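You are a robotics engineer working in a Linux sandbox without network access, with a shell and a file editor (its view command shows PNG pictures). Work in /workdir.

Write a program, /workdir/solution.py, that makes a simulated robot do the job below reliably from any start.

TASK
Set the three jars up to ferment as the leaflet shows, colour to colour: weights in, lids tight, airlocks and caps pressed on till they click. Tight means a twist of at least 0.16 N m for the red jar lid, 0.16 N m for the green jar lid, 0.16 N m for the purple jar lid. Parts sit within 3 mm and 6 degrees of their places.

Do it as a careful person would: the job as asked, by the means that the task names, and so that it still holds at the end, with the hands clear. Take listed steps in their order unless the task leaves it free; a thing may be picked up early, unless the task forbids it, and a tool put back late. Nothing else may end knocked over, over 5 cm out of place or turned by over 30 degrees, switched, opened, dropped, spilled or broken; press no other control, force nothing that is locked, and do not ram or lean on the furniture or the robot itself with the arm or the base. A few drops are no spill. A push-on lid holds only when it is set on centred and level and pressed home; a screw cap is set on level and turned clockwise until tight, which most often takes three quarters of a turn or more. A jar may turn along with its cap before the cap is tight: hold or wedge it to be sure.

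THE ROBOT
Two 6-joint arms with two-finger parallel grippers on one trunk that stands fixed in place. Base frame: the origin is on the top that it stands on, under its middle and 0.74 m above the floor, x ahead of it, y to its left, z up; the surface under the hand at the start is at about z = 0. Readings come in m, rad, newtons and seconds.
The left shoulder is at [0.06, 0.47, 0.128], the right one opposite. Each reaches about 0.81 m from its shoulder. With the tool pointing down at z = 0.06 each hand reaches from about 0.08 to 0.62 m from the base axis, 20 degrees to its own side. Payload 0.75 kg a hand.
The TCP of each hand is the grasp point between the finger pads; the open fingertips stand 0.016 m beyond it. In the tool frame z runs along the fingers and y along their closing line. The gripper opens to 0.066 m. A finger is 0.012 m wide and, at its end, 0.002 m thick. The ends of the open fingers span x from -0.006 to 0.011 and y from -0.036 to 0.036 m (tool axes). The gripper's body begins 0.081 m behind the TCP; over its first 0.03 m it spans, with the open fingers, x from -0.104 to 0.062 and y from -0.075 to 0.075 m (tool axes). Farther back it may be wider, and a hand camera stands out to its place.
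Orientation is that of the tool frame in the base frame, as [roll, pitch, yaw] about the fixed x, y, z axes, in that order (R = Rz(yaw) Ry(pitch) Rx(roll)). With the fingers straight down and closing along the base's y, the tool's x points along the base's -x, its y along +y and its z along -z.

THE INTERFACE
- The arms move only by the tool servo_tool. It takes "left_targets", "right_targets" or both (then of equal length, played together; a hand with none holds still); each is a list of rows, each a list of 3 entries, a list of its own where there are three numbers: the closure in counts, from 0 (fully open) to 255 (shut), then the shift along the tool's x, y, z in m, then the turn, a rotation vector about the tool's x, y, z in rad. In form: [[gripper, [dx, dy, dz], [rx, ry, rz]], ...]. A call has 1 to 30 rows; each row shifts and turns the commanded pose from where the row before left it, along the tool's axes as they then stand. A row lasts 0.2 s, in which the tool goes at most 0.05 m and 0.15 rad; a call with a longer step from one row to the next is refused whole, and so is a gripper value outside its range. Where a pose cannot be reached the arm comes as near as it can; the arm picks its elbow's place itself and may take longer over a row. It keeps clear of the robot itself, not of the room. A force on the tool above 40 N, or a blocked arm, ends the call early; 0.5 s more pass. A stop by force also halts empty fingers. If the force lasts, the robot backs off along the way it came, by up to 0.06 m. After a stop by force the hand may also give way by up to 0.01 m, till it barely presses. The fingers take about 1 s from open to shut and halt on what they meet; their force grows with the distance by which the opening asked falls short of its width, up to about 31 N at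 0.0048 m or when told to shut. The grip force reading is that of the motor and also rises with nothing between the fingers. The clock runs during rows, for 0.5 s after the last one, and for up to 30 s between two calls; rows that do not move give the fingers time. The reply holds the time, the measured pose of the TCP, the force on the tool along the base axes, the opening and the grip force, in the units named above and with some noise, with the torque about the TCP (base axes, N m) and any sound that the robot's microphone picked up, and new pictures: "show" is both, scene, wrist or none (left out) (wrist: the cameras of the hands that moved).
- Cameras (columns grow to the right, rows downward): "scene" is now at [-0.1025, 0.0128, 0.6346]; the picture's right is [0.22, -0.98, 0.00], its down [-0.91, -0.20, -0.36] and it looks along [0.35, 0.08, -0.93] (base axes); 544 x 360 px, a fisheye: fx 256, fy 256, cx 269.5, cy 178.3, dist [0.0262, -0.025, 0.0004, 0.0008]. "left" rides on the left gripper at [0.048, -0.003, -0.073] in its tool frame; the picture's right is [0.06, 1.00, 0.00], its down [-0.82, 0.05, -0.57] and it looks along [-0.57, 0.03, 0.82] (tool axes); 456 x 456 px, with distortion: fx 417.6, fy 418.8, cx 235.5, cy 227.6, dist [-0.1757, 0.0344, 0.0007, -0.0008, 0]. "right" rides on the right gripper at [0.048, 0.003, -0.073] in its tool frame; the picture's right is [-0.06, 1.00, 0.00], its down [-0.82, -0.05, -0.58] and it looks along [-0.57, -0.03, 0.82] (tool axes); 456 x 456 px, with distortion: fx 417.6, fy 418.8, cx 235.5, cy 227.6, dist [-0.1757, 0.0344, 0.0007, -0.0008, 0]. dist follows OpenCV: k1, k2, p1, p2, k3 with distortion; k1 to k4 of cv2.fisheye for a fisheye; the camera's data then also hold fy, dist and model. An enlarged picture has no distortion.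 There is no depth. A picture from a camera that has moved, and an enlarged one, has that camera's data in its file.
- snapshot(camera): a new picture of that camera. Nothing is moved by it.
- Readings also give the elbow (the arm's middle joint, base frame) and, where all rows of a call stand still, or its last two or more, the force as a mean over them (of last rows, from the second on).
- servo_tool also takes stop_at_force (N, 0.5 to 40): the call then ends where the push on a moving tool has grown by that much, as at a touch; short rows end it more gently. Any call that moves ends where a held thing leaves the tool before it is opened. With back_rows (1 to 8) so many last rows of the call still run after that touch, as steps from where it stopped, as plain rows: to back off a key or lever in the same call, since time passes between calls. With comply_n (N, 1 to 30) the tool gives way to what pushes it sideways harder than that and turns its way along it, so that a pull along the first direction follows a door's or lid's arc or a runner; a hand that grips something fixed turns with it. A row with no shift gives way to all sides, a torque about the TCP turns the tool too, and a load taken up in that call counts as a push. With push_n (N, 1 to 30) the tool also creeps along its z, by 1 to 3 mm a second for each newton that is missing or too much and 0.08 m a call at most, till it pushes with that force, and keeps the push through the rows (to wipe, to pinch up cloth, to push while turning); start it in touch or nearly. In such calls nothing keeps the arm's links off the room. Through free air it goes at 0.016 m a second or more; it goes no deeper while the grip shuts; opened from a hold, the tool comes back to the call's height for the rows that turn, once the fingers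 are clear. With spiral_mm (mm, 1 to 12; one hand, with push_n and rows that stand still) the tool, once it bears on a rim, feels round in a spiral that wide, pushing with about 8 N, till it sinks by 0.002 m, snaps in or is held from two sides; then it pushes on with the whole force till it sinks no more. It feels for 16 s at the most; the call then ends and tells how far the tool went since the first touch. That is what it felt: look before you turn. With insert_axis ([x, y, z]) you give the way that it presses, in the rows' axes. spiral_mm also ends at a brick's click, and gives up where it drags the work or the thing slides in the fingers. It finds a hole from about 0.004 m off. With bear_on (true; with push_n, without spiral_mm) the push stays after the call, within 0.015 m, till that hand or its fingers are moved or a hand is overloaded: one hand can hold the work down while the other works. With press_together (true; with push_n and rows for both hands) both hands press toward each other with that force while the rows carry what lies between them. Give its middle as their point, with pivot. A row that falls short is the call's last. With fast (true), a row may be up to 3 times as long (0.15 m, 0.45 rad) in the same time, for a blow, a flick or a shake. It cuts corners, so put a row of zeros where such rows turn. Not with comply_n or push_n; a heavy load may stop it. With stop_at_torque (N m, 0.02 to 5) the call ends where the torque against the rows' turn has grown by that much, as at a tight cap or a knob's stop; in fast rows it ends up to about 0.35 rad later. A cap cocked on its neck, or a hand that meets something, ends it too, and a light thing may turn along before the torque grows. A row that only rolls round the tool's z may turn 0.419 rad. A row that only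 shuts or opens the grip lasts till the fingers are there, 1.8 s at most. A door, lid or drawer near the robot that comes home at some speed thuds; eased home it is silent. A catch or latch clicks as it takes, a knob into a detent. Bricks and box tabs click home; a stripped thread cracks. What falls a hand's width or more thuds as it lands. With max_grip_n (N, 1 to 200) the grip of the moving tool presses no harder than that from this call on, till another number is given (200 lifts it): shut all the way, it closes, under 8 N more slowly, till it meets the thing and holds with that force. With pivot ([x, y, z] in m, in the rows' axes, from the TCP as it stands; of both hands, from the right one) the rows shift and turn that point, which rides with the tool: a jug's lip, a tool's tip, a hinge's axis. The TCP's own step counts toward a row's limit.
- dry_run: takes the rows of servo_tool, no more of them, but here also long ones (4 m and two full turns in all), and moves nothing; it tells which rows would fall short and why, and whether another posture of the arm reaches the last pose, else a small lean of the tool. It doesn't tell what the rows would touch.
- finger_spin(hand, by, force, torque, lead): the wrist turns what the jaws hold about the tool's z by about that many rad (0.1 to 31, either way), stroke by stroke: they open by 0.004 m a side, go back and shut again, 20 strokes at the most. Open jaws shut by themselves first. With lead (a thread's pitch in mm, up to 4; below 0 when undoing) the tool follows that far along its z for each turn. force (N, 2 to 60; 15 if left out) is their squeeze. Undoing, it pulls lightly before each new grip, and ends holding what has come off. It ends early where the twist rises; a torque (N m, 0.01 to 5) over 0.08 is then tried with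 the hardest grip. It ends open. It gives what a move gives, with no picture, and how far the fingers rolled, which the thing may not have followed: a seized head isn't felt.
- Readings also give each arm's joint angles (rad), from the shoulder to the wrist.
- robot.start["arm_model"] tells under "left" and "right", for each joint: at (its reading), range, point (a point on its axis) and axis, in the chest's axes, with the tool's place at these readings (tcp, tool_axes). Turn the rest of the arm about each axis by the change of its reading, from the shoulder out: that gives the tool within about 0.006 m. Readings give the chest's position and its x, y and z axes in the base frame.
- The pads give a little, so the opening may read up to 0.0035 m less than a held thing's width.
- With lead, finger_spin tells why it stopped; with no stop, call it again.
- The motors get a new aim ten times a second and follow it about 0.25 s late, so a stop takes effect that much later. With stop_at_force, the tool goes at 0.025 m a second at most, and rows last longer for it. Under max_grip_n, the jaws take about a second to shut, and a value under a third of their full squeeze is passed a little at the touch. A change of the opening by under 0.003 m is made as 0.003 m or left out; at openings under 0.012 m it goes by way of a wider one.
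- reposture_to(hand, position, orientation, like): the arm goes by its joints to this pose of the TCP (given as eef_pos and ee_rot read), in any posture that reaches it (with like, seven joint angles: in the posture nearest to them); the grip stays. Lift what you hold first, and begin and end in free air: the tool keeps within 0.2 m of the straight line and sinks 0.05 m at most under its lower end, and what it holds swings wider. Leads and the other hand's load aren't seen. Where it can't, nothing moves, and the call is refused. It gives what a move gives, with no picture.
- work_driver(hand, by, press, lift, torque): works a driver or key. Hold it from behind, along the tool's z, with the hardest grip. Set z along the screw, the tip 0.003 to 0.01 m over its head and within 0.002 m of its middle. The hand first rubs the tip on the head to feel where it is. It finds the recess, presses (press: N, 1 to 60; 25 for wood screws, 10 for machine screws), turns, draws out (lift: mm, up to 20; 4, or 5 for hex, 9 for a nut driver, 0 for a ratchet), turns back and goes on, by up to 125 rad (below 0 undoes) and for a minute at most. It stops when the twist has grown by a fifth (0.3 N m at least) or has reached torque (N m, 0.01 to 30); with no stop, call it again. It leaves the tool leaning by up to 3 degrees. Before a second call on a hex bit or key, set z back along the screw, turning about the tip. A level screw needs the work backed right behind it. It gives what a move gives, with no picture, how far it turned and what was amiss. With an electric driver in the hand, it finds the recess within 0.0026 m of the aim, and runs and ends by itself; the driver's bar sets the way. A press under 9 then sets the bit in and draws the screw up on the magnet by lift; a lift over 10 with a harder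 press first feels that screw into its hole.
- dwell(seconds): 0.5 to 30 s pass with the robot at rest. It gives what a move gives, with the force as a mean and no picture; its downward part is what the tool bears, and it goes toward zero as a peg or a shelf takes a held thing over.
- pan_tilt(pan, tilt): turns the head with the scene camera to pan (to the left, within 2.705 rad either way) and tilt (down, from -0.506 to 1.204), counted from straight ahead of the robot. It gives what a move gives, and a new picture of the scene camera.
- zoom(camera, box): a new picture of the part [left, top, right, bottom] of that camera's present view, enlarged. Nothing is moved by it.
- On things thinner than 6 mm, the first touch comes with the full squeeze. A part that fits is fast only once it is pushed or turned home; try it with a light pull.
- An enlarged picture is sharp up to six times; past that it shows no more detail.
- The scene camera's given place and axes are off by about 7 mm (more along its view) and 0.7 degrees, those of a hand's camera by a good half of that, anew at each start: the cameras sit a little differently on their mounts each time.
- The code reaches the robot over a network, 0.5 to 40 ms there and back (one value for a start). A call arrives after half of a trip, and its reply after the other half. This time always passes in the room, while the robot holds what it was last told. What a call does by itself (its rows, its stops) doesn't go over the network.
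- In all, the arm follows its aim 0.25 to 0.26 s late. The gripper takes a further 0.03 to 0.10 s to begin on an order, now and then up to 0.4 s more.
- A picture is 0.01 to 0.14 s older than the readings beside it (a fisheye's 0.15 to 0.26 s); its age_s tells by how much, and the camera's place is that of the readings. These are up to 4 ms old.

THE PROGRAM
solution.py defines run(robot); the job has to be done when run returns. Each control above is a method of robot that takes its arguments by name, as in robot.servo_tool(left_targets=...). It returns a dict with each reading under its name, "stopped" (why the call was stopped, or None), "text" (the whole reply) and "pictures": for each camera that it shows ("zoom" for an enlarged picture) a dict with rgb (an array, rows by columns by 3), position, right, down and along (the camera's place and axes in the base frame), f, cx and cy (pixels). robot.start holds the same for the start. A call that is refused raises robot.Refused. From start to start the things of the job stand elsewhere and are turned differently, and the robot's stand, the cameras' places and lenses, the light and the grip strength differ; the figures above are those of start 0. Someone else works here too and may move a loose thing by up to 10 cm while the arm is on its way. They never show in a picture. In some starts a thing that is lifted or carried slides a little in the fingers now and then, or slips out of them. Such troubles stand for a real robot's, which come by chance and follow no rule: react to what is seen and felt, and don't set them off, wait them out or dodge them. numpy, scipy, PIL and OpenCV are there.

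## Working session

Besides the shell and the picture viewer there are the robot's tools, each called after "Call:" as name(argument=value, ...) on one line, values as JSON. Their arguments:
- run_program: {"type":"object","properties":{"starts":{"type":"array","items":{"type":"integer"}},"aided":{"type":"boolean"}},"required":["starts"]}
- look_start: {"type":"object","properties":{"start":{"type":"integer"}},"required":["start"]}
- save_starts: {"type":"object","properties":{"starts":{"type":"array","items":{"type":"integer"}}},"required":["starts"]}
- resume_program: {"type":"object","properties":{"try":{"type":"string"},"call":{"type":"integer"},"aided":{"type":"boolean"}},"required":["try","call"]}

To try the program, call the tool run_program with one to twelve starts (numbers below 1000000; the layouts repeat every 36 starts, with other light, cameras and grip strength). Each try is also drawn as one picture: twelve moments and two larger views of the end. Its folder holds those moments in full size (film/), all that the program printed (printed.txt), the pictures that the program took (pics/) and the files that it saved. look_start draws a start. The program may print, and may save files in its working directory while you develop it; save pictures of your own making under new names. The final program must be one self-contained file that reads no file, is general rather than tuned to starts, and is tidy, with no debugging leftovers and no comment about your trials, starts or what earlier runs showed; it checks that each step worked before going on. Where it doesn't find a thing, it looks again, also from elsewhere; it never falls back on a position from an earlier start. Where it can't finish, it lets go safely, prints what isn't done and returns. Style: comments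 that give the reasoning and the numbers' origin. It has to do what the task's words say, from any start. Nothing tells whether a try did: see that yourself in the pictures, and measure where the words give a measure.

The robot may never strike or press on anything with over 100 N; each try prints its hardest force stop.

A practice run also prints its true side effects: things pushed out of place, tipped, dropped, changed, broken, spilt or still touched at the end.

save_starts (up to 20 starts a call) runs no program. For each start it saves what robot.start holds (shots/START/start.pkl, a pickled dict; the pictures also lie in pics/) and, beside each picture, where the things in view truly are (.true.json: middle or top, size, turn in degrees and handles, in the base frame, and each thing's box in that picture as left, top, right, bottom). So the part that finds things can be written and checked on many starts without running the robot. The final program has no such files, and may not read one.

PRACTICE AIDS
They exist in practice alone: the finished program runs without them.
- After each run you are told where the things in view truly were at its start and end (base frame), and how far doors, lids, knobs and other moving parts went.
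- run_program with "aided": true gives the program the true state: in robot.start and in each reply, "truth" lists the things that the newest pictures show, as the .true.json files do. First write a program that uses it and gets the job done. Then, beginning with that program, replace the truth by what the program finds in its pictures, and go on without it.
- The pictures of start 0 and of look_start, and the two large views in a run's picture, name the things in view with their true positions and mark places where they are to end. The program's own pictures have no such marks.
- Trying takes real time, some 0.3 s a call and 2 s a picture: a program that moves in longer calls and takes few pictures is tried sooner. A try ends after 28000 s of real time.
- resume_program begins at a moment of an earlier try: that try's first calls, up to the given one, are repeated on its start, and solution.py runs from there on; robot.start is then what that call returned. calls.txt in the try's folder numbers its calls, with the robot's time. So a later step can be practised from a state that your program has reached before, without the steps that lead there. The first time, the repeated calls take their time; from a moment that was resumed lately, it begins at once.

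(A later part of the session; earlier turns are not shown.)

```bash
cd /workdir && cat src/f_find.py
```

```text
# ---------------------------------------------------------- finding things

# The step in each channel at which an outline counts as fully there.
CONTRAST = {'red': 0.15, 'green': 0.15, 'purple': 0.15, 'pickles': 0.09, 'beets': 0.045, 'glass': 0.05,
            'wood': 0.12, 'rack': 0.2}
# The contrast at which a thing counts as seen. Lids and caps can pass for each
# other and for an airlock's stem, so at first they are taken only with more.
SEEN, SURE = 0.42, {LID: 0.3, CAP: 0.35}
# The shifts by which a known place may be off in the head's pictures.
NEARBY = grid(*[np.linspace(-3, 3, 7) * MM] * 2, [0])


def outline(view, kind, pose):
    edges = kind.edges(apply(inverse(pose), view.eye))
    return placed(edges[edges[:, 9] > 0], pose)


def misfits(matches):
    return np.concatenate([((view.project(points) - found) * normals).sum(1) for view, points, found, normals in matches])


def contrast(view, thing, pose, shifts, hidden):
    """For each shift of the pose: how much of the outline has the thing's
    colour just inside it and not just outside, from 0 to 1."""
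    edges = outline(view, thing.kind, pose)
    edges = edges[::len(edges) // 100 + 1]
    pixels, normals = across(view, edges)
    # The rack is sought before the camera's height is corrected, so its size may be off by some per cent.
    gap = normals * (10 if thing.kind is RACK else 2.2) * MM * view.focal[0] / ((pose[:3, 3] - view.eye) @ view.pose[:3, 2])
    pixels = view.project(edges[:, :3] + shifts[:, None])
    channel, full, weights = view.channel(thing.channel), CONTRAST[thing.channel], None
    if thing.kind is AIRLOCK:
        # The bell is pale behind the clear body, and counts less.
        bell = apply(inverse(pose), edges[:, :3])[:, 2] > 36 * MM
        full, weights = np.where(bell, 0.3 * full, full), np.where(bell, 0.6, 1)
    inner, outer = sample(channel, pixels - gap), sample(channel, pixels + gap)
    step = np.clip((np.minimum(inner, 2.5 * full) - np.maximum(outer, -0.5 * full)) / full, -0.3, 1)
    return np.average(np.where(view.shows(pixels) & (sample(hidden, pixels - gap) < 0.5), step, 0.2), 1, weights)


def lying(heading, pitch=0.0, height=16 * MM):
    """An airlock on its side, the axis at its middle so high, its open end raised by pitch."""
    return shift(z=height) @ turn_z(heading) @ turn_y(np.pi / 2 - pitch) @ shift(z=-AIRLOCK.middle[2])


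def attitudes(kind, lean):
    """The ways in which a thing may rest on the table."""
    if kind is AIRLOCK:
        return [lying(heading * DEG, lean[0] * DEG, lean[1] * MM) for heading in range(0, 360, 10)]
    turns = {JAR: range(0, 90, 10), BLOCK: range(0, 180, 4), RACK: [0]}.get(kind, [0])
    return [turn_z(angle * DEG) for angle in turns]


def highest(candidates):
    return max(candidates, key=lambda c: c[1], default=(None, 0.0))


def search(view, thing, world, hidden, near=None, radius=0.0, lean=(0, 16)):
    """The pose on the table that fits the picture best, and its contrast."""
    kind, poses = thing.kind, attitudes(thing.kind, lean)
    low, high = world.table if near is None else np.clip([near[:2] - radius, near[:2] + radius], *world.table)
    pitch = 4 * MM if kind in (JAR, BLOCK, RACK) else 2.5 * MM
    spots = grid(np.arange(low[0], high[0], pitch), np.arange(low[1], high[1], pitch), [apply(poses[0], kind.spot)[2]])
    pixels = view.project(spots)
    # A jar's neck pales its contents in a ring, so three heights are tried.
    probes = spots[:, None] + EZ * np.array([-0.025, 0, 0.04] if kind is JAR else [0])[:, None]
    coloured = sample(view.channel(thing.channel), view.project(probes)).max(1) > 0.5 * CONTRAST[thing.channel]
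    covered = hidden.copy()
    if world.leaflet.pose is not None:
        blank(view, covered, world.leaflet)
    spots = spots[coloured & view.shows(pixels) & (sample(covered, pixels) < 0.5)]
    if kind is not RACK:
        spots = spots[world.distance(spots, [world.block, *world.feet.values(), *world.parts]) > 3 * MM]
    cells = np.unique(np.round(spots[:, :2] / 0.07) @ [1, 1000], return_inverse=True)[1]

    def best(pose, shifts):
        scores = contrast(view, thing, pose, shifts, hidden)
        return frame(shifts[scores.argmax()]) @ pose, scores.max()

    def polished(pose):
        steps = np.linspace(-0.75, 0.75, 7) * pitch
        turns = [0] if len(poses) == 1 else np.linspace(-6, 6, 5) * DEG
        middle = pose @ shift(*kind.spot)
        return highest(best(nudged(middle, np.r_[0, 0, 0, 0, 0, turn]) @ shift(*-kind.spot), grid(steps, steps, [0]))
                       for turn in turns)
    coarse = [highest(best(frame(group.mean(0) - apply(attitude, kind.spot)) @ attitude, group - group.mean(0))
                      for attitude in poses) for group in (spots[cells == cell] for cell in np.unique(cells))]
    return highest(polished(pose) for pose, _ in sorted(coarse, key=lambda c: -c[1])[:3])


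# How far from a guess an edge is sought, in mm, round by round.
COARSE, FINE = (3, 2, 2, 1.2, 0.8, 0.6), (0.9, 0.7, 0.5, 0.4)


def refine(views, thing, pose, spread, world=None, reaches=COARSE):
    """Fits the pose to the edges in the views, by steps about the thing's middle
    of about the given spread. Returns the pose and the share of the outline in
    view that then lies on an edge. Edges are first taken in the thing's colour,
    which ignores shadows, and last in all colours, which is sharper."""
    kind = thing.kind
    middle, back, step = pose @ shift(*kind.middle), shift(*-kind.middle), np.zeros(6)
    for reach in np.array(reaches) * MM:
        pose, matches, count = nudged(middle, step) @ back, [], 0
        fine = reach < 1 * MM
        for view in views:
            edges = kind.edges(apply(inverse(pose), view.eye))
            edges = edges if fine else edges[edges[:, 9] > 0]
            points = apply(pose, edges[:, :3])
            seen = view.shows(view.project(points))
            if world is not None:
                sight = points[:, None] + unit(view.eye - points)[:, None] * np.arange(4, 130, 5)[:, None] * MM
                seen &= world.distance(sight, [thing]).min(1) > 0
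            if not seen.any():
                continue
            edges = edges[seen]
            pixels = max(reach * view.focal[0] / ((middle[:3, 3] - view.eye) @ view.pose[:3, 2]), 1.5)
            found, normals, steps = match_edges(view, placed(edges, pose), round(2 * pixels) / 2, None if fine else thing.channel)
            good = steps > (0.035 if fine else 0.15 * CONTRAST[thing.channel])
            matches.append((view, edges[good, :3], found[good], normals[good], edges[good, 9] > 0))
            count += edges[:, 9].sum()
        if sum(len(m[1]) for m in matches) < 12:
            return pose, 0.0

        def residuals(x):
            moved = nudged(middle, x) @ back
            return misfits([(m[0], apply(moved, m[1]), m[2], m[3]) for m in matches])
        step, _ = solve(residuals, step, 0, spread, max(pixels / 3, 0.6), 3)
    close = np.abs(residuals(step)) < 1
    return nudged(middle, step) @ back, (close & np.concatenate([m[4] for m in matches])).sum() / max(count, 25)


def support(view, kind, pose, steps, gap):
    """For each small step (shift, turn about the thing's middle) from the pose: the
    share of the thing's edges that lie within gap pixels of a step of colour."""
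    edges = placed(kind.edges(apply(inverse(pose), view.eye)), pose)
    edges = edges[view.shows(view.project(edges[:, :3]))]
    if len(edges) < 12:
        return np.zeros(len(steps))
    edges, middle = edges[::len(edges) // 120 + 1], apply(pose, kind.middle)
    turns = Rotation.from_rotvec(steps[:, 3:]).as_matrix()
    pixels = view.project((edges[:, :3] - middle) @ turns.transpose(0, 2, 1) + middle + steps[:, None, :3])
    gap = gap * across(view, edges)[1]
    step = np.linalg.norm(sample(view.rgb, pixels + gap) - sample(view.rgb, pixels - gap), axis=-1)
    return np.where(view.shows(pixels), step / (step + 0.05), 0.4).mean(1)


def resting(kind, height=1.5 * MM):
    """How far a thing on the table may be off a first guess, for refine()."""
    return np.array([5 * MM, 5 * MM, height, 0.15 * DEG, 0.15 * DEG, (6 if kind in (JAR, AIRLOCK, BLOCK, RACK) else 0.01) * DEG])


def blank(view, hidden, thing):
    """Marks the pixels that a known thing covers, so that nothing else is made of them."""
    for solid in thing.kind.solids:
        points = apply(thing.pose, solid.skin())
        pixels = view.project(points[unit(points - view.eye) @ view.pose[:3, 2] > 0.3])
        if len(pixels):
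            hull = cv2.convexHull(np.round(pixels).astype(np.int32))
            cv2.fillConvexPoly(hidden, hull, 1)
            cv2.polylines(hidden, [hull], True, 1, 5)


def find_table(view, world):
    """Draws the table's bounds in to where the map stops being white."""
    x, y = np.arange(0.2, 0.75, 0.004), np.arange(-0.72, 0.72, 0.004)
    rgb = sample(view.rgb, view.project(grid(x, y, [0]))).reshape(len(x), len(y), 3)
    white = (rgb.min(2) > 0.6) & (np.ptp(rgb, axis=2) < 0.15)
    off = y[(white[x < 0.6].mean(0) < 0.3) & (np.abs(y) > 0.45)]
    beyond = x[(white[:, np.abs(y) < 0.5].mean(1) < 0.5) & (x > 0.55)]
    world.table[:, 1] = off[off < 0].max(initial=-0.7) + 0.01, off[off > 0].min(initial=0.7) - 0.01
    world.table[1, 0] = beyond.min(initial=0.72) - 0.01


def find_leaflet(view):
    """By its print. The marks are in mm, to the left of its middle and up the sheet: the digits, caps,
    lids and racks of its lower pictures, and as many points of blank paper between them."""
    inked = [(192, 127), (93, 127), (64, 130), (37, 130), (11, 130), (180, 39), (130, 30), (80, 39), (30, 30),
             (-20, 58), (-48, 53), (-76, 48), (-21, 82), (-48, 77), (-75, 72), (-122, 65), (-150, 65), (-178, 65)]
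    paper = [(-150, 35), (-150, 100), (-120, 95), (-185, 95), (-180, 35), (-115, 35), (-50, 122), (-20, 125), (-80, 120),
             (-25, 28), (-65, 20), (180, 15), (80, 15), (105, 85), (5, 82), (-97, 88), (150, 110), (45, 110)]
    points = apply(turn_y(LEAFLET_LEAN), np.pad(inked + paper, ((0, 0), (1, 0))) * MM)
    dark = cv2.GaussianBlur(np.minimum(view.channel('dark'), 0.4), (0, 0), 4)
    places, signs = grid(np.arange(0.36, 0.7, 0.005), np.arange(-0.35, 0.35, 0.005), [0]), np.repeat([1, -1], len(inked))

    def best(turn):
        scores = sample(dark, view.project(places[:, None] + apply(turn, points))) @ signs
        return frame(places[scores.argmax()]) @ turn @ turn_y(LEAFLET_LEAN), scores.max()
    return highest(map(best, turn_z(np.arange(-30, 31, 1.5) * DEG)))[0]


class Head:
    """The scene camera, turned so that it sees the whole table."""

    def __init__(self, robot, pan, tilt):
        self.robot, self.correction = robot, np.zeros(6)
        self.wide = View(robot.pan_tilt(pan=pan, tilt=tilt)['pictures']['scene'])

    def zoom(self, centre, side):
        corner = np.clip(centre - side / 2, 0, self.wide.size - side)
        return self.robot.zoom(camera='scene', box=[int(k) for k in (*corner, *(corner + side))])['pictures']['zoom']

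    def map(self):
        corners = self.wide.project(grid([0, 0.3, 0.64], [-0.62, 0, 0.62], [0, 0.1]))
        low, high = corners.min(0), corners.max(0)
        side = ((high - low) / [4, 2]).max() + 6
        centres = grid(*[np.linspace(a + side / 2, b - side / 2, n) for a, b, n in zip(low, high, (4, 2))])
        view = table_map([self.zoom(centre, side) for centre in centres])
        view.pose = nudged(view.pose, self.correction)
        return view

    def find_rack(self, view, world):
        """The rack fixes the frame of all later work. It is level and on the
        table, which also corrects the height and lean of this camera. Returns whether it shows."""
        rack, given = world.rack, view.pose
        rack.pose, score = search(view, rack, world, view.hidden, np.array([0.3, 0]), 0.25)
        if score < 0.5:
            return False
        start, x = rack.pose, np.zeros(6)

        def residuals(x):
            self.correction = np.r_[0, 0, x[3:], 0]
            view.pose, rack.pose = nudged(given, self.correction), nudged(start, np.r_[x[:2], 0, 0, 0, x[2]])
            return misfits([(view, apply(rack.pose, local), found, normals)])
        for reach in (20, 12, 8, 5, 3, 2, 2):
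            _, points, found, normals = match_rack(view, rack, reach)
            local = apply(inverse(rack.pose), points)
            x, _ = solve(residuals, x, 0, np.array([0.03, 0.03, 3 * DEG, 0.012, 0.7 * DEG, 0.7 * DEG]), max(reach / 4, 0.4))
            misfit = np.median(np.abs(residuals(x)))
        return misfit < 1


def match_rack(view, rack, reach):
    """A side of the rack that is seen at a glancing angle mirrors the table, so its foot is left out."""
    eye = apply(inverse(rack.pose), view.eye)
    edges = RACK.edges(eye)
    facing = (unit(eye - edges[:, :3]) * unit(edges[:, 6:9] * [1, 1, 0])).sum(1)
    edges = placed(edges[((edges[:, 2] > 37 * MM) | (facing > 0.3)) & ((edges[:, 9] > 0) | (reach <= 2))], rack.pose)
    found, normals, steps = match_edges(view, edges, reach, 'rack' if reach > 2 else None)
    return view, edges[steps > 0.06, :3], found[steps > 0.06], normals[steps > 0.06]


def in_block(view, thing, world, hidden):
    """An airlock may still stand in one of the block's three holes, on its collar."""
    shifts = (grid([0], [-0.07, 0, 0.07], [0])[:, None] + NEARBY).reshape(-1, 3) @ world.block.pose[:3, :3].T
    pose = world.block.pose @ shift(z=13 * MM)
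    scores = contrast(view, thing, pose, shifts, hidden)
    return frame(shifts[scores.argmax()]) @ pose, scores.max()


def survey(view, world, things):
    """Finds the things in a map of the table, the surest kinds first. One that
    does not show keeps the place where it was last seen."""
    hidden = view.hidden.copy()
    for thing in [world.rack, *world.parts]:
        if thing.pose is not None and thing not in things:
            blank(view, hidden, thing)
    found = {}

    def take(thing, pose, score):
        found[thing], thing.pose = score, pose
        if thing.kind is not BLOCK:
            blank(view, hidden, thing)
    things = sorted(things, key=lambda t: (BLOCK, JAR, LID, CAP, AIRLOCK, WEIGHT).index(t.kind))
    for thing in (t for t in things if t.pose is not None):
        score = contrast(view, thing, thing.pose, NEARBY, hidden).max()
        if score > max(SEEN, thing.score - 0.15):
            take(thing, thing.pose, score)
    for sure in (True, False):
        for thing in (t for t in things if t not in found):
            pose, score = search(view, thing, world, hidden)
            if thing.kind is AIRLOCK and world.block.pose is not None:
                # A standing airlock looks much like a lying one, but seldom by chance just over a hole.
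                standing = in_block(view, thing, world, hidden)
                pose, score = standing if standing[1] > max(score - 0.1, SEEN) else (pose, score)
            if score <= SEEN + sure * SURE.get(thing.kind, 0):
                thing.glimpse = pose
                continue
            # A half hidden thing fits in wrong ways too, so near its known place only a clear fit counts.
            if thing.pose is None or score > 0.65 or np.linalg.norm(apply(pose, thing.kind.middle) - thing.middle) > 0.04:
                take(thing, refine([view], thing, pose, resting(thing.kind, 0.1 * MM))[0], score)
                thing.score, thing.tried = score, []
            else:
                take(thing, thing.pose, score)
    return found
```

```bash
cd /workdir && cat src/g_route.py src/h_plan.py
```

```text
# ------------------------------------------------------------------ routes

TRAVEL_ROOM = 0.018
# An empty hand crosses the table at least this high, in case a jar has been moved into its way.
OVER_JARS = 0.145


def carried_points(arm):
    return None if arm.held is None else apply(arm.in_hand, arm.held.kind.skin)


def raised(arm, q, height, inward):
    """The way from q straight up to a height, drawn toward the shoulder by at least
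    inward, and by so much more that the elbow does not get near to straight."""
    start = arm.pose(q)
    toward = unit((SHOULDER[arm.side] - start[:3, 3]) * [1, 1, 0])
    for pull in inward + np.array([0, 0.02, 0.05, 0.09]):
        path = arm.line(nudged(start, np.r_[toward * pull + EZ * max(height - start[2, 3], 0), 0, 0, 0]), start)
        if path is not None and path[-1, 2] > min(q[2] - 0.02, 1):
            return [q, *path]
    return None


def swing(arm, start, goal):
    """The way by the joints. A jar is open, so it only goes round with the waist and turns
    about the vertical, by the wrist's roll and whatever is left over."""
    shares = np.linspace(0, 1, int(np.abs(goal - start).max() / 0.04) + 2)
    if arm.held is None or arm.held.kind is not JAR:
        return list(start + np.outer(shares, goal - start))
    waist = shift(*SHOULDER[arm.side]) @ turn_z(shares * (goal[0] - start[0])) @ shift(*-SHOULDER[arm.side])
    first, roll = arm.pose(start), np.r_[0, 0, 0, 0, 0, start[5] - goal[5]]
    rest = difference(inverse(waist[-1]) @ arm.pose(goal), nudged(first, roll))
    path = arm.reach(waist @ np.array([nudged(nudged(first, roll * share), rest * share) for share in shares]), SLACK)
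    return list(path) if np.abs(np.diff(path, axis=0)).max() < 0.3 else None


def route(world, arm, goal, opening):
    """The lowest clear way to the goal: up, across, down. Low, so that whatever
    slips from the fingers falls as short a way as can be."""
    carried = carried_points(arm)
    at_ends = world.clearance(arm, [arm.q, goal], opening, carried)
    ends = np.array([arm.pose()[:3, 3], arm.pose(goal)[:3, 3]])
    best, best_room = None, -np.inf
    lowest = ends[:, 2].min()
    if carried is None and np.linalg.norm(ends[1] - ends[0]) > 0.08:
        lowest = max(lowest, OVER_JARS)
    heights = np.arange(lowest, max(lowest + 0.01, 0.36), 0.02)
    for height, inward in sorted(itertools.product(heights, (0, 0.06, 0.14, 0.22)), key=lambda c: c[0] + 1.5 * c[1]):
        up, down = raised(arm, arm.q, height, inward), raised(arm, goal, height, inward)
        over = up and down and swing(arm, up[-1], down[-1])
        if not over:
            continue
        path = np.array(up + over[1:-1] + down[::-1])
        # Near its ends the way can have no more room than the ends have.
        gone = np.linalg.norm(arm.pose(path)[:, None, :3, 3] - ends, axis=2)
        needed = np.minimum((at_ends - 2 * MM + 0.15 * gone).min(1), TRAVEL_ROOM)
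        room = (world.clearance(arm, path, opening, carried) - needed).min()
        if room >= 0:
            return path[1:]
        if room > best_room:
            best, best_room = path[1:], room
    if best_room < -0.012:
        raise Trouble(f'no clear way for the {arm.side} arm')
    return best


def travel(world, arm, goal, **options):
    arm.follow(route(world, arm, goal, max(arm.opening, FULL_OPENING * (1 - arm.grip / 255))), **options)


def parking(arm):
    """High up beside the table, out of the head's sight of it and of the other arm's way."""
    return np.array([0.45 * np.sign(SHOULDER[arm.side][1]), -0.78, 1.87, 0, 1.75, 0])


def park(world, arm):
    if np.abs(arm.q - parking(arm)).max() > 0.1:
        travel(world, arm, parking(arm), pace=0.035)


# The hand's camera in the tool's frame, near enough for aiming it.
CAMERA = frame((0.048, 0, -0.073)) @ turn_y(-34.8 * DEG)


def in_sight(world, eye, points, skip=()):
    """Whether the line from each point to the eye (or to its own eye) is free, but for its first 12 mm."""
    rays = points[:, None] + unit(eye - points)[:, None] * np.arange(0.012, 0.2, 0.008)[:, None]
    return world.distance(rays, skip, 0.01).min(1) > 0.002


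def viewpoints(world, arm, targets, slant, skip=()):
    """Easy, clear postures in which the hand's camera has a free view of one of the
    targets, looking at most slant off the vertical. Returns them and their lines of sight."""
    random, count = np.random.default_rng(0), 2000
    heading, tilt, roll, far = random.uniform((-np.pi, 0, -np.pi, 0.18), (np.pi, 1.05, np.pi, 0.29), (count, 4)).T
    cameras = turn_z(heading) @ turn_y(np.pi - tilt) @ turn_z(roll) @ CAMERA
    aims, sights = random.choice(targets, count), cameras[:, :3, 2].copy()
    cameras[:, :3, 3] = aims - far[:, None] * sights
    q = arm.reach(cameras @ inverse(CAMERA))
    good = np.flatnonzero((-sights[:, 2] > np.cos(slant)) & (q[:, 2] > 0.6) & (q[:, 4] > 0.5) & (np.abs(q[:, 3]) < 1.2))
    good = good[(world.clearance(arm, q[good], FULL_OPENING) > 0.03) & in_sight(world, cameras[good, :3, 3], aims[good], skip)]
    return q[good], sights[good]


def unlike(features, count):
    """The indices of so many rows that are as unlike each other as can be."""
    chosen = []
    while len(chosen) < min(count, len(features)):
        others = features[chosen] if chosen else features.mean(0)
        chosen.append(np.linalg.norm(features[:, None] - others, axis=2).min(1).argmax())
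    return chosen


def look_from(world, arm, q, opening=FULL_OPENING):
    arm.grip = counts(opening)
    travel(world, arm, q)
    return arm.view()


# ------------------------------------------------------------- calibration
# The hands truly lie degrees off their readings. The rack is screwed down and
# of known size, so each arm looks at it from several sides, and the errors of
# its joints are fitted to those pictures. The fingers' edges, seen in the same
# pictures, tell how the camera sits on the hand.

def fit_mount(arm, views):
    for reach in (25, 14, 8, 5, 3, 2):
        matches = []
        for view in views:
            view.pose, edges = nudged(view.given_mount, arm.mount), finger_edges(view.opening)
            view.hidden = np.zeros_like(view.hidden)
            found, normals, steps = match_edges(view, edges, reach, 'dark')
            matches.append((view, edges[steps > 0.3, :3], found[steps > 0.3], normals[steps > 0.3]))

        def residuals(mount):
            for view in views:
                view.pose = nudged(view.given_mount, mount)
            return misfits(matches)
        arm.mount, _ = solve(residuals, arm.mount, 0, MOUNT_SPREAD, max(reach / 3, 0.4))
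    for view in views:
        arm.locate(view)


def aim_at_rack(view, rack):
    """Turns and shifts one view until the rack's outline lies on the picture."""
    start, edges = view.pose, outline(view, RACK, rack.pose)
    wood = cv2.GaussianBlur(view.channel('rack'), (0, 0), 2)
    turns = Rotation.from_rotvec(grid(*[np.arange(-7, 7.1, 1) * DEG] * 3))
    axes = turns.as_matrix() @ start[:3, :3]
    inner, outer = (view.lens((edges[:, :3] + side * 3 * MM * edges[:, 6:9] - view.eye) @ axes) for side in (-1, 1))
    score = ((sample(wood, inner) - sample(wood, outer)) * view.shows(outer)).sum(1)
    step = np.r_[0, 0, 0, turns.as_rotvec()[score.argmax()]]
    for reach in (12, 8, 5, 3):
        view.pose = nudged(start, step)
        match = match_rack(view, rack, reach)

        def residuals(x):
            view.pose = nudged(start, x)
            return misfits([match])
        step, _ = solve(residuals, step, 0, np.r_[np.full(3, 0.015), np.full(3, 0.08)], reach / 4)
    return match


def fit_arm(arm, views, rack):
    """Returns how far the rack's edges lie off the fit in each view, in pixels."""
    matches = [aim_at_rack(view, rack) for view in views]

    def residuals(error):
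        for view in views:
            view.pose = arm.pose(view.q, error) @ view.mount
        return misfits(matches)
    for scale, reach in ((20, 0), (6, 0), (2, 6), (1, 3), (0.6, 2), (0.5, 0)):
        arm.error, _ = solve(residuals, arm.error, 0, ARM_SPREAD, scale)
        residuals(arm.error)
        if reach:
            matches = [match_rack(view, rack, reach) for view in views]
    return np.array([np.median(np.abs(misfits([m]))) if len(m[1]) > 20 else np.inf for m in matches])


def calibrate(world, arm):
    """Takes twelve views, and more until ten of them agree to within a pixel."""
    targets = apply(world.rack.pose, grid([0], np.linspace(-0.1, 0.1, 11), [0.03]))
    joints, views = viewpoints(world, arm, targets, 53 * DEG, [world.rack])[0], []
    if len(joints) >= 24:
        chosen = joints[unlike(joints / joints.std(0), 24)]
        for batch in np.split(chosen, (12, 18)):
            for q, opening in zip(batch[np.argsort(batch[:, 5])], itertools.cycle((0.066, 0.04, 0.055, 0.025))):
                views.append(look_from(world, arm, q, opening))
            fit_mount(arm, views)
            views = [view for view, misfit in zip(views, fit_arm(arm, views, world.rack)) if misfit < 1]
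            if len(views) >= 10:
                world.feet[arm.side].pose = shift(*SHOULDER[arm.side][:2] + arm.error[10:12])
                return
    raise Trouble(f'the {arm.side} arm could not be calibrated on the rack')


# ------------------------------------------------------------------- plans

# One way to take a part: the arm, the part's pose in the tool's frame, the width
# that is gripped, the fingers' opening before that, and how risky it all is.
Hold = namedtuple('Hold', 'arm in_hand width opening cost')
# For a kind of part: the straight way down into its place and the way back on which
# the fingers clear it (m), its mass (kg), the holds for fitting it and those for merely moving it.
Grip = namedtuple('Grip', 'rise back mass fitting moving')


def holds(width, margin, pad, heights, tilts, cost=0.0, dip=0, asides=(0,)):
    """Holds in mm and degrees, the first ones best. The point pad of the tool's x-z
    plane lies on the part's axis at one of the heights, or one of the asides off it, the
    tool leans off that axis by one of the tilts, and the fingers open by margin more than
    the width. A leaning fingertip dips by its half width, which low holds make up for."""
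    found = []
    for (i, height), (k, tilt), aside in itertools.product(enumerate(heights), enumerate(tilts), asides):
        tool = (shift(z=(height + dip * abs(np.sin(tilt * DEG))) * MM) @ turn_y(np.pi - tilt * DEG)
                @ shift(-pad[0] * MM, aside * MM, -pad[1] * MM))
        found.append(Hold(None, inverse(tool), width * MM, (width + margin) * MM, cost + 0.25 * i + 0.1 * k))
    return found


LEANS = (0, 12, -12, 24, -24, 36, -36, 48, -48)
SIDEWAYS = (-90, 90, -75, 75, -105, 105, -60, 60, -120, 120)
GRIPS = {
    JAR: Grip(0.038, 0.06, 0.25, holds(56, 10, (2.5, 0), (70,), (0, 12, -12, 24, 36, 48, -24, -36, -48)), []),
    WEIGHT: Grip(0.028, 0.024, 0.03, holds(14, 14, (3, 10.5), (17.5,), LEANS[:3], dip=5),
                 holds(14, 14, (3, 10.5), (17.5,), LEANS[3:], 0.3, 5)),
    LID: Grip(0.018, 0.022, 0.01, holds(55, 11, (0, 10), (8.5,), LEANS[:1]), holds(55, 11, (0, 10), (8.5,), LEANS[1:], 0.1, 5)),
    # An airlock lies on its side and has to end upright, so it is taken aslant; with a
    # negative tilt the camera sees past it to the lid. Where it lies hard by something,
    # it is first taken out with less opening, by its slim collar or, last, with one
    # finger so near that it may graze the airlock and roll it aside.
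    AIRLOCK: Grip(0.016, 0.04, 0.02,
                  holds(31.6, 13, (3, 6), (50, 62), (-45, -52, -38, -60)) + holds(31.6, 13, (3, 6), (50,), (45, 55, 0, 20), 0.9),
                  holds(31.6, 13, (3, 6), (50,), SIDEWAYS[:6]) + holds(31.6, 9, (3, 9), (50, 42, 62, 72), SIDEWAYS, 0.4)
                  + holds(15, 11, (3, 11), (13,), SIDEWAYS, 1.0)
                  + holds(31.6, 8, (3, 11), (72,), SIDEWAYS[:6], 2.2, asides=(-3.5, 3.5))
                  + holds(15, 9, (3, 12), (14,), SIDEWAYS, 2.2, asides=(-3, 3))),
    CAP: Grip(0.018, 0.02, 0.005, holds(37.8, 13, (3, 12), (6.5,), LEANS, dip=5), [])}
# How high each part's origin lies over that of the one that carries it.
SEATS = {JAR: 10 * MM, WEIGHT: 84 * MM, LID: 97 * MM, AIRLOCK: 12 * MM, CAP: 71.5 * MM}
CARRIERS = {WEIGHT: JAR, LID: JAR, AIRLOCK: LID, CAP: AIRLOCK}
# How far a part is lifted off the table before it is looked at.
LIFT = 0.012


def seat(world, part):
    """The pose in which a part is to end."""
    if part.kind is JAR:
        return world.rack.pose @ shift(0, POCKET_Y[part.colour], SEATS[JAR])
    carrier = world.part(CARRIERS[part.kind], part.colour)
    return (carrier.pose if carrier.done else seat(world, carrier)) @ shift(z=SEATS[part.kind])


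def on_seat(world, part, pose):
    return pose is not None and np.linalg.norm((pose - seat(world, part))[:3, 3]) < 0.01


def stack(world, part):
    """The part and what stands in the rack under its seat."""
    return [p for p in world.parts if p is part or (p.done and p.colour == part.colour)]


def gap_round(world, part):
    return world.distance(apply(part.pose, part.kind.skin), [part]).min()


def strain(q):
    """Grows as the elbow or the wrist straightens and as the rolls near their ends. With
    the elbow under about 0.55 rad, the joints' friction alone can read as an overload."""
    return (3 * np.exp((0.55 - q[..., 2]) / 0.2) + np.exp((JOINT_LOW[4] - q[..., 4]) / 0.25)
            + 0.3 * (q[..., 3] / 1.2) ** 2 + 0.4 * (q[..., 5] / 2.9) ** 4)


def look_offset(kind, in_hand):
    """From the gripping pose back to one where the camera has the whole part in
    view: it sees from 6 to 64 degrees off the fingers' direction."""
    back = 0.09 if kind is JAR else 0.055
    x, _, z = apply(in_hand, kind.middle) - CAMERA[:3, 3]
    return shift(max(x + (z + back) * np.tan(24 * DEG), 0), 0, -back)


def stances(world, part, pose, ways, placing, leeway=0):
    """The tool's poses for some holds of one arm while the part has this pose, turned about
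    its axis in steps, and what each costs. The hand must also be able to rise from there
    and to draw back along its fingers. Touching something costs much, but is not ruled out,
    since the soft arm slides past. A move that is under way has more leeway (1)."""
    arm, grip, seated = ways[0].arm, GRIPS[part.kind], on_seat(world, part, pose)
    turns = turn_z(np.arange(0, 360, 90 if part.kind is JAR else 10) * DEG)
    tools = pose @ turns @ np.array([inverse(way.in_hand) for way in ways])[:, None]
    lasts = np.array([shift(z=-grip.back / 2) if placing else look_offset(part.kind, way.in_hand) for way in ways])
    stages = [tools, shift(z=grip.rise if seated else LIFT) @ tools, tools @ shift(z=-grip.back), tools @ lasts[:, None]]
    joints = arm.reach(np.stack(stages, 2), leeway * SLACK / 2)
    openings = np.array([[way.opening] * len(turns) for way in ways])
    able = (np.ptp(joints, axis=2).max(-1) < 1) & (tools[..., 2, 2] < -0.35)
    over = fingers(tools[able], openings[able])[..., 2].min(1) - min(apply(pose, part.kind.skin)[:, 2].min(), 0)
    able[able] = fair = over > (1 - 4 * leeway) * MM
    skip = stack(world, part) if seated else [part]
    room = world.clearance(arm, joints[able].reshape(-1, 6), np.repeat(openings[able], 4), skip=skip, table=0.05)
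    room, costs = room.reshape(-1, 4).min(1), np.full(able.shape, np.inf)
    costs[able] = (np.where(room > -(2 + 2.5 * leeway) * MM, 5 * np.exp(-room / 0.005), np.inf) + np.exp(-over[fair] / 0.0015)
                   + strain(joints[able]).max(1) + 2 * np.abs(tools[able][:, 2, 1]))
    return tools, costs, joints[:, :, 0]


def stance(world, part, pose, hold, placing, near=None):
    """The best of them for one hold, if need be near to some joint angles."""
    tools, costs, joints = (rows[0] for rows in stances(world, part, pose, [hold], placing, 1))
    if costs.min() == np.inf:
        raise Trouble(f'the {part} needs another hold')
    return tools[np.argmin(costs if near is None else costs + np.abs(np.nan_to_num(joints) - near).max(1))]


def all_holds(arms, part, fitting):
    """What has failed before costs more."""
    grip = GRIPS[part.kind]
    return [hold._replace(arm=arm, cost=hold.cost + sum(0.3 + (old.in_hand is hold.in_hand) for old in part.tried if old.arm is arm))
            for arm in arms for hold in grip.fitting + ([] if fitting else grip.moving)]


def passing(world, part, pose, ways, placing):
    """Those of the holds that work at this pose too, with that cost added, cheapest first."""
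    found = []
    for side in SHOULDER:
        own = [way for way in ways if way.arm.side == side]
        costs = stances(world, part, pose, own, placing)[1].min(1) if own else []
        found += [way._replace(cost=way.cost + cost) for way, cost in zip(own, costs) if cost < np.inf]
    return sorted(found, key=lambda way: way.cost)


def cheapest(ways):
    return ways[0].cost if ways else np.inf


def later(world, part):
    """The world as it will be when the part's turn has come."""
    future = copy.copy(world)
    future.parts = [p if p is part else copy.copy(p) for p in world.parts]
    for other in future.parts:
        if KINDS.index(other.kind) < KINDS.index(part.kind) and not other.done:
            other.pose, other.done = seat(future, other), True
    return future


def free_places(world, part, near, legs):
    """Roomy places on the table, the best first: near to a point, within easy reach
    for each leg of the way, and in the head's sight. Gives the part's poses at each."""
    spots, rack = grid(np.arange(0.1, 0.52, 0.02), np.arange(-0.5, 0.51, 0.02), [0.01]), world.rack.pose[:3, 3]
    room = np.minimum(world.distance(spots, [part]), later(world, part).distance(spots + 0.08 * EZ, [part]))
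    room -= {AIRLOCK: 0.03, JAR: 0.025, LID: 0.015}.get(part.kind, 0.005)
    hidden = (spots[:, 0] > rack[0]) & (np.abs(spots[:, 1] - rack[1]) < 0.22)
    merit = 5 * np.minimum(room, 0.05) - np.linalg.norm(spots - near, axis=1) - 0.15 * hidden
    for ways in legs:
        far = np.array([np.linalg.norm((spots - SHOULDER[way.arm.side])[:, :2], axis=1) for way in ways])
        merit -= (3 * np.maximum(np.abs(far - 0.38) - 0.12, 0) + [[0.1 * way.cost] for way in ways]).min(0)
    merit[room < 0.022] = -np.inf
    while merit.max() > -np.inf:
        spot = spots[merit.argmax()] * [1, 1, 0]
        merit[np.linalg.norm(spots - spot, axis=1) < 0.04] = -np.inf
        toward = np.arctan2(*(SHOULDER[legs[-1][0].arm.side] - spot)[1::-1])
        if part.kind is AIRLOCK:
            yield [frame(spot) @ lying(toward + angle * DEG) for angle in (0, 35, -35, 70, -70, 120, -120, 180)]
        else:
            yield [frame(spot) @ turn_z(toward + angle * DEG) for angle in ((0, 30, 60) if part.kind is JAR else (0,))]


def detour(world, part, takers, fitters):
    """The best place to which one of the takers can bring the part, and from which one of the
    fitters can fit it when its turn comes. Returns the cost of both legs, the first hold and the pose."""
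    takers, fitters = ([way for way in ways[:20] if way.cost < ways[0].cost + 3] for ways in (takers, fitters))
    future, best = later(world, part), (np.inf, None, None)
    for count, poses in enumerate(itertools.islice(free_places(world, part, part.middle, (takers, fitters)), 30)):
        for pose in poses:
            second = cheapest(passing(future, part, pose, fitters, False))
            if second + cheapest(takers) < best[0]:
                first = passing(world, part, pose, takers, True)
                if cheapest(first) + second < best[0]:
                    best = cheapest(first) + second, first[0], pose
        if best[0] < cheapest(takers) + cheapest(fitters) + 1 + 0.4 * count:
            break
    return best


def plan(world, arms, part, must_move=False):
    """How to get a part to its seat when its turn comes: the cost, the hold and, if a
    detour by the table is the safer way, the pose to which it is brought first."""
    future = later(world, part)
    fitters = passing(future, part, seat(world, part), all_holds(arms, part, True), True)
    direct = [] if must_move else passing(future, part, part.pose, fitters, False)
    best = (cheapest(direct), direct and direct[0], None)
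    # A detour costs something by itself, and more each time.
    extra = 1 + 2 * part.detours
    if best[0] > cheapest(fitters) + extra + 1.5:
        takers = passing(world, part, part.pose, all_holds(arms, part, False), False)
        if best[0] > cheapest(takers) + cheapest(fitters) + extra + 0.5:
            cost, hold, pose = detour(world, part, takers, fitters)
            best = min(best, (cost + extra, hold, pose), key=lambda choice: choice[0])
    return best
```

```bash
cd /workdir && cat src/i_hands.py
```

```text
# ------------------------------------------------------ picking and placing

# An airlock lies flat, across a cap, or with one end up on something: pitch in
# degrees and height of its middle in mm.
AIRLOCK_LEANS = ((0, 16), (0, 30), (-15, 25), (19, 19))
# Scores that lie between those of a seat with its part and of an empty one.
SEATED = {JAR: 0.3, WEIGHT: 0.55, LID: 0.62, AIRLOCK: 0.33, CAP: 0.42}


def fitness(views, part, pose):
    return np.mean([contrast(view, part, pose, np.zeros((1, 3)), view.hidden)[0] for view in views])


def see_on_table(world, views, part):
    """The part's pose by the hand's camera: near where it should be, or else as
    far off as someone may have moved it. None if it does not show."""
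    view, kind = views[-1], part.kind
    hidden = view.hidden.copy()
    for other in world.parts:
        if other is not part and other.pose is not None and other.kind is kind is WEIGHT:
            blank(view, hidden, other)
    spread = resting(kind, 3 * MM)
    known = [part.pose]
    if kind is AIRLOCK:
        spread[2:5] = 6 * MM, 6 * DEG, 6 * DEG
        known += [] if world.block.pose is None else [in_block(view, part, world, hidden)[0]]
    for radius in (0.025, 0.13):
        starts = [search(view, part, world, hidden, apply(part.pose, kind.spot), radius, lean)[0]
                  for lean in AIRLOCK_LEANS[:4 if kind is AIRLOCK else 1]]
        fits = [refine(views, part, start, spread, world) for start in starts + known if start is not None]
        pose, score = highest((pose, min(fitness(views, part, pose), 0.25 + share)) for pose, share in fits)
        if score > 0.55:
            return pose
    return None


def see_on_seat(world, view, part):
    """The pose of a part that should be in its seat. None if it does not show."""
    spread = np.array([2 * MM, 2 * MM, 1.5 * MM, 1.5 * DEG, 1.5 * DEG, 1 * DEG])
    if part.kind is WEIGHT:
        # Glass seen through glass has no colour of its own, only edges.
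        steps = np.pad(grid(*[np.arange(-5, 5.1, 0.5) * MM] * 2), ((0, 0), (0, 4)))
        start = frame(steps[support(view, WEIGHT, part.pose, steps, 2).argmax(), :3]) @ part.pose
        pose = refine([view], part, start, spread, reaches=FINE)[0]
        score = support(view, WEIGHT, pose, np.zeros((1, 6)), 1)[0]
    else:
        starts = [shift(x * MM, y * MM) @ part.pose for x, y in ((0, 0), (3, 0), (-3, 0), (0, 3), (0, -3))]
        pose, share = highest(refine([view], part, start, spread, world) for start in starts)
        score = (share + fitness([view], part, pose)) / 2
    return pose if score > SEATED[part.kind] else None


def grounded(kind, pose):
    """A part that is seen a little above or below the table lies on it: the rest is the arm's error."""
    gap = apply(pose, kind.skin)[:, 2].min()
    return shift(z=-gap) @ pose if gap < 6 * MM else pose


def forget(part):
    """Takes a part off the map. The place that it had on the table is kept in mind."""
    if part.pose is not None and part.middle[2] < 0.06:
        part.home = part.pose
    part.pose = None


def sight(world, views, part):
    """Updates the place of a part, and of what lies close round it, from the hand's
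    pictures. Returns its pose as seen, the one by which this arm will meet it."""
    if on_seat(world, part, part.pose):
        seen = see_on_seat(world, views[-1], part)
    else:
        seen = see_on_table(world, views, part)
    if seen is None:
        forget(part)
        raise Lost(f'the {part} is not where it was')
    part.pose = grounded(part.kind, seen)
    for other in [world.block, *world.parts]:
        if (other is not part and other.pose is not None and other.kind is not AIRLOCK and abs(other.pose[2, 3]) < 3 * MM
                and np.linalg.norm(other.middle - part.middle) < other.kind.extent + 0.07):
            pose, share = refine(views, other, other.pose, resting(other.kind, 2 * MM), world, (6, 4, *COARSE))
            if share > 0.6:
                other.pose = grounded(other.kind, pose)
    return seen


def looks(world, part, hold, tool):
    """The postures from which a part is looked at before it is gripped. An airlock may lean,
    and its height shows only from two sides. Seen end-on, its clear body hides its stem, so
    for the looks the hand swings about it as far as it takes to see it from the side."""
    arm, back = hold.arm, look_offset(part.kind, hold.in_hand)
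    if part.kind is not AIRLOCK:
        return [arm.joints_for(tool @ back)]
    middle, swings = shift(*apply(hold.in_hand, AIRLOCK.middle)), np.arange(-60, 61, 10) * DEG
    asides = np.array([shift(0, y, -abs(y) / 2) for y in (0.035, -0.035, 0)])
    tools = (tool @ middle @ turn_y(swings) @ inverse(middle) @ back)[:, None] @ asides
    joints, eyes = arm.reach(tools), (tools @ CAMERA)[..., :3, 3]
    good = np.abs(joints - arm.joints_for(tool)).max(-1) < 1.5
    good[good] = ((world.clearance(arm, joints[good], FULL_OPENING) > 0.008)
                  & in_sight(world, eyes[good], np.tile(apply(part.pose, AIRLOCK.spot), (good.sum(), 1)), [part]))
    end_on = np.abs(unit(eyes[:, 2] - part.middle) @ part.pose[:3, 2])
    best = np.argmin(4 * np.maximum(end_on - 0.45, 0) + 0.3 * np.abs(swings) + 9 * ~good[:, 2] + ~good[:, :2].any(1))
    return [*joints[best, :2][good[best, :2]][:1], joints[best, 2] if good[best, 2] else arm.joints_for(tool @ back)]


def approach(world, part, hold):
    """Brings the open hand in front of the part, looking until the part is where the
    last look was aimed. Returns the tool's pose for the grip."""
    arm, back = hold.arm, look_offset(part.kind, hold.in_hand)
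    tool = stance(world, part, part.pose, hold, False)
    for _ in range(3):
        seen = sight(world, [look_from(world, arm, q) for q in looks(world, part, hold, tool)], part)
        before, tool = tool, stance(world, part, part.pose, hold, False, arm.joints_for(tool))
        miss = difference(tool @ back, before @ back)
        if np.linalg.norm(miss[:3]) < 0.02 and np.linalg.norm(miss[3:]) < 22 * DEG:
            if part.kind is AIRLOCK:
                travel(world, arm, arm.joints_for(tool @ back))
            return seen @ inverse(part.pose) @ tool
    raise Trouble(f'the {part} seems to be somewhere else at each look')


def holding(arm):
    return arm.held is not None and abs(arm.opening - arm.hold.width) < 5 * MM


def find_in_hand(view, part, before, doubt):
    """The fingers leave a part free only to slide and to swing in their plane. The less
    the doubt, the more it takes to believe that it has. The view is in the tool's frame."""
    kind, pad = part.kind, shift(3 * MM, 0, 8 * MM)
    sight = unit((apply(before, kind.middle) - view.eye) * [1, 0, 1])
    aside, along = grid(np.arange(-13, 13.1, 0.65), np.arange(-10, 10.1, 2)).T * MM
    steps = np.pad(np.outer(aside, np.cross(EY, sight)) + np.outer(along, sight), ((0, 0), (0, 3)))
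    swung = pad @ turn_y(np.arange(-30, 31, 2) * DEG) @ inverse(pad)

    def doubted(slide, swing):
        return 0.018 / doubt * np.log1p(np.hypot(slide / (2 * MM), swing / (4 * DEG)))
    scores = np.array([support(view, kind, swing @ before, steps, 2.5)
                       - doubted(np.hypot(aside, along), abs(rotvec(swing)[1])) for swing in swung])
    starts = [before]
    for _ in range(6):
        i, k = np.unravel_index(scores.argmax(), scores.shape)
        starts.append(frame(steps[k, :3]) @ swung[i] @ before)
        scores[max(i - 1, 0):i + 2, np.linalg.norm(steps - steps[k], axis=1) < 2.2 * MM] = -1
    spread = np.array([1 * MM, 0.4 * MM, 1.2 * MM, 0.5 * DEG, 1.5 * DEG, 0.7 * DEG])
    fits = [refine([view], part, start, spread, reaches=FINE)[0] for start in starts]
    moves = [np.linalg.norm(difference(pose @ inverse(before) @ pad, pad).reshape(2, 3), axis=1) for pose in fits]
    return highest((pose, support(view, kind, pose, np.zeros((1, 6)), 1)[0] - doubted(*move)) for pose, move in zip(fits, moves))


def check_hold(arm, doubt=1.0):
    """Makes sure that the part is still held, and sees how. Returns the picture."""
    view = arm.view()
    if not holding(arm):
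        raise Lost(f'the {arm.held} is not in the fingers')
    outside, view.pose = view.pose, view.mount
    arm.in_hand, view.pose = find_in_hand(view, arm.held, arm.in_hand, doubt)[0], outside
    return view


def grasp(world, part, hold):
    """Closes the fingers on the part where it lies. Returns the tool's pose."""
    part.tried.append(hold)
    arm, tool = hold.arm, approach(world, part, hold)
    arm.grip, arm.sounds = counts(hold.opening), ''
    short = tool @ shift(z=-GRIPS[part.kind].back)
    arm.glide(short)
    arm.settle(short, 1 * MM, 2 * MM)
    arm.glide(tool, 0.006)
    arm.settle(tool, 1 * MM, 1.2 * MM)
    reached = inverse(arm.pose()) @ tool @ hold.in_hand
    if np.linalg.norm((reached - hold.in_hand)[:3, 3]) > 6 * MM:
        raise Trouble(f'a finger met something on the way to the {part}')
    arm.set_grip(0)
    # The fingers centre the part and square it.
    arm.held, arm.hold, arm.in_hand = part, hold, frame(reached[:3, 3] * [1, 0, 1], hold.in_hand[:3, :3])
    forget(part)
    if not holding(arm):
        let_go(arm, None)
        raise Lost(f'the fingers missed the {part}')
    return tool


def pick(world, part, hold):
    arm, tool = hold.arm, grasp(world, part, hold)
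    arm.load, part.fast, part.turned = GRIPS[part.kind].mass, False, 0.0
    arm.glide(shift(z=LIFT) @ tool, 0.006)
    check_hold(arm)


def withdraw(arm, distance):
    """Draws back along the fingers, as far as the arm can."""
    start = arm.pose()
    for back in np.array([1, 0.8, 0.6, 0.3]) * distance:
        path = arm.line(start @ shift(z=-back))
        if path is not None:
            return arm.follow(path, 0.008)


def let_go(arm, pose, opening=None):
    part = arm.held
    arm.set_grip(opening or arm.hold.opening)
    part.pose, arm.held, arm.load = pose, None, 0.0
    withdraw(arm, 1.2 * GRIPS[part.kind].back)


def steered(arm):
    """The part's pose in the tool's frame by which the hand is steered. A lid that has
    swung in the fingers swings back as it is set down, so the hand does not follow that."""
    if arm.held.kind is not LID:
        return arm.in_hand
    return frame(apply(arm.in_hand, LID.middle), arm.hold.in_hand[:3, :3]) @ shift(*-LID.middle)


def hover(world, arm, goal, rise):
    """Carries the part to that far over its goal. Returns the part's pose at the goal, turned
    as it is held. If the part has swung on the way, the hand is set anew."""
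    part = arm.held
    for _ in range(3):
        before = steered(arm)
        tool = stance(world, part, goal, arm.hold._replace(in_hand=before), True)
        travel(world, arm, arm.joints_for(shift(z=rise) @ tool), pace=0.018 if part.kind is JAR else 0.025)
        check_hold(arm, 0.7)
        if np.linalg.norm(rotvec(inverse(before) @ steered(arm))) < 5 * DEG:
            break
    return tool @ before


def height_over(arm, goal):
    return (arm.pose() @ steered(arm))[2, 3] - goal[2, 3]


def hold_at(arm, goal, height):
    arm.settle(shift(z=height) @ goal @ inverse(steered(arm)))


def lower(arm, goal, height, pace=0.003):
    """Moves the held part to that height over its goal, if nothing is in the way. Returns the height reached."""
    arm.glide(shift(z=height) @ goal @ inverse(steered(arm)), pace, learn=False)
    return height_over(arm, goal)


def put_down(world, arm, pose):
    goal = hover(world, arm, pose, 0.018)
    hold_at(arm, goal, 0.010)
    if lower(arm, goal, -2 * MM) > 6 * MM:
        raise Trouble(f'something lies where the {arm.held} was to be put down')
    let_go(arm, goal)
```

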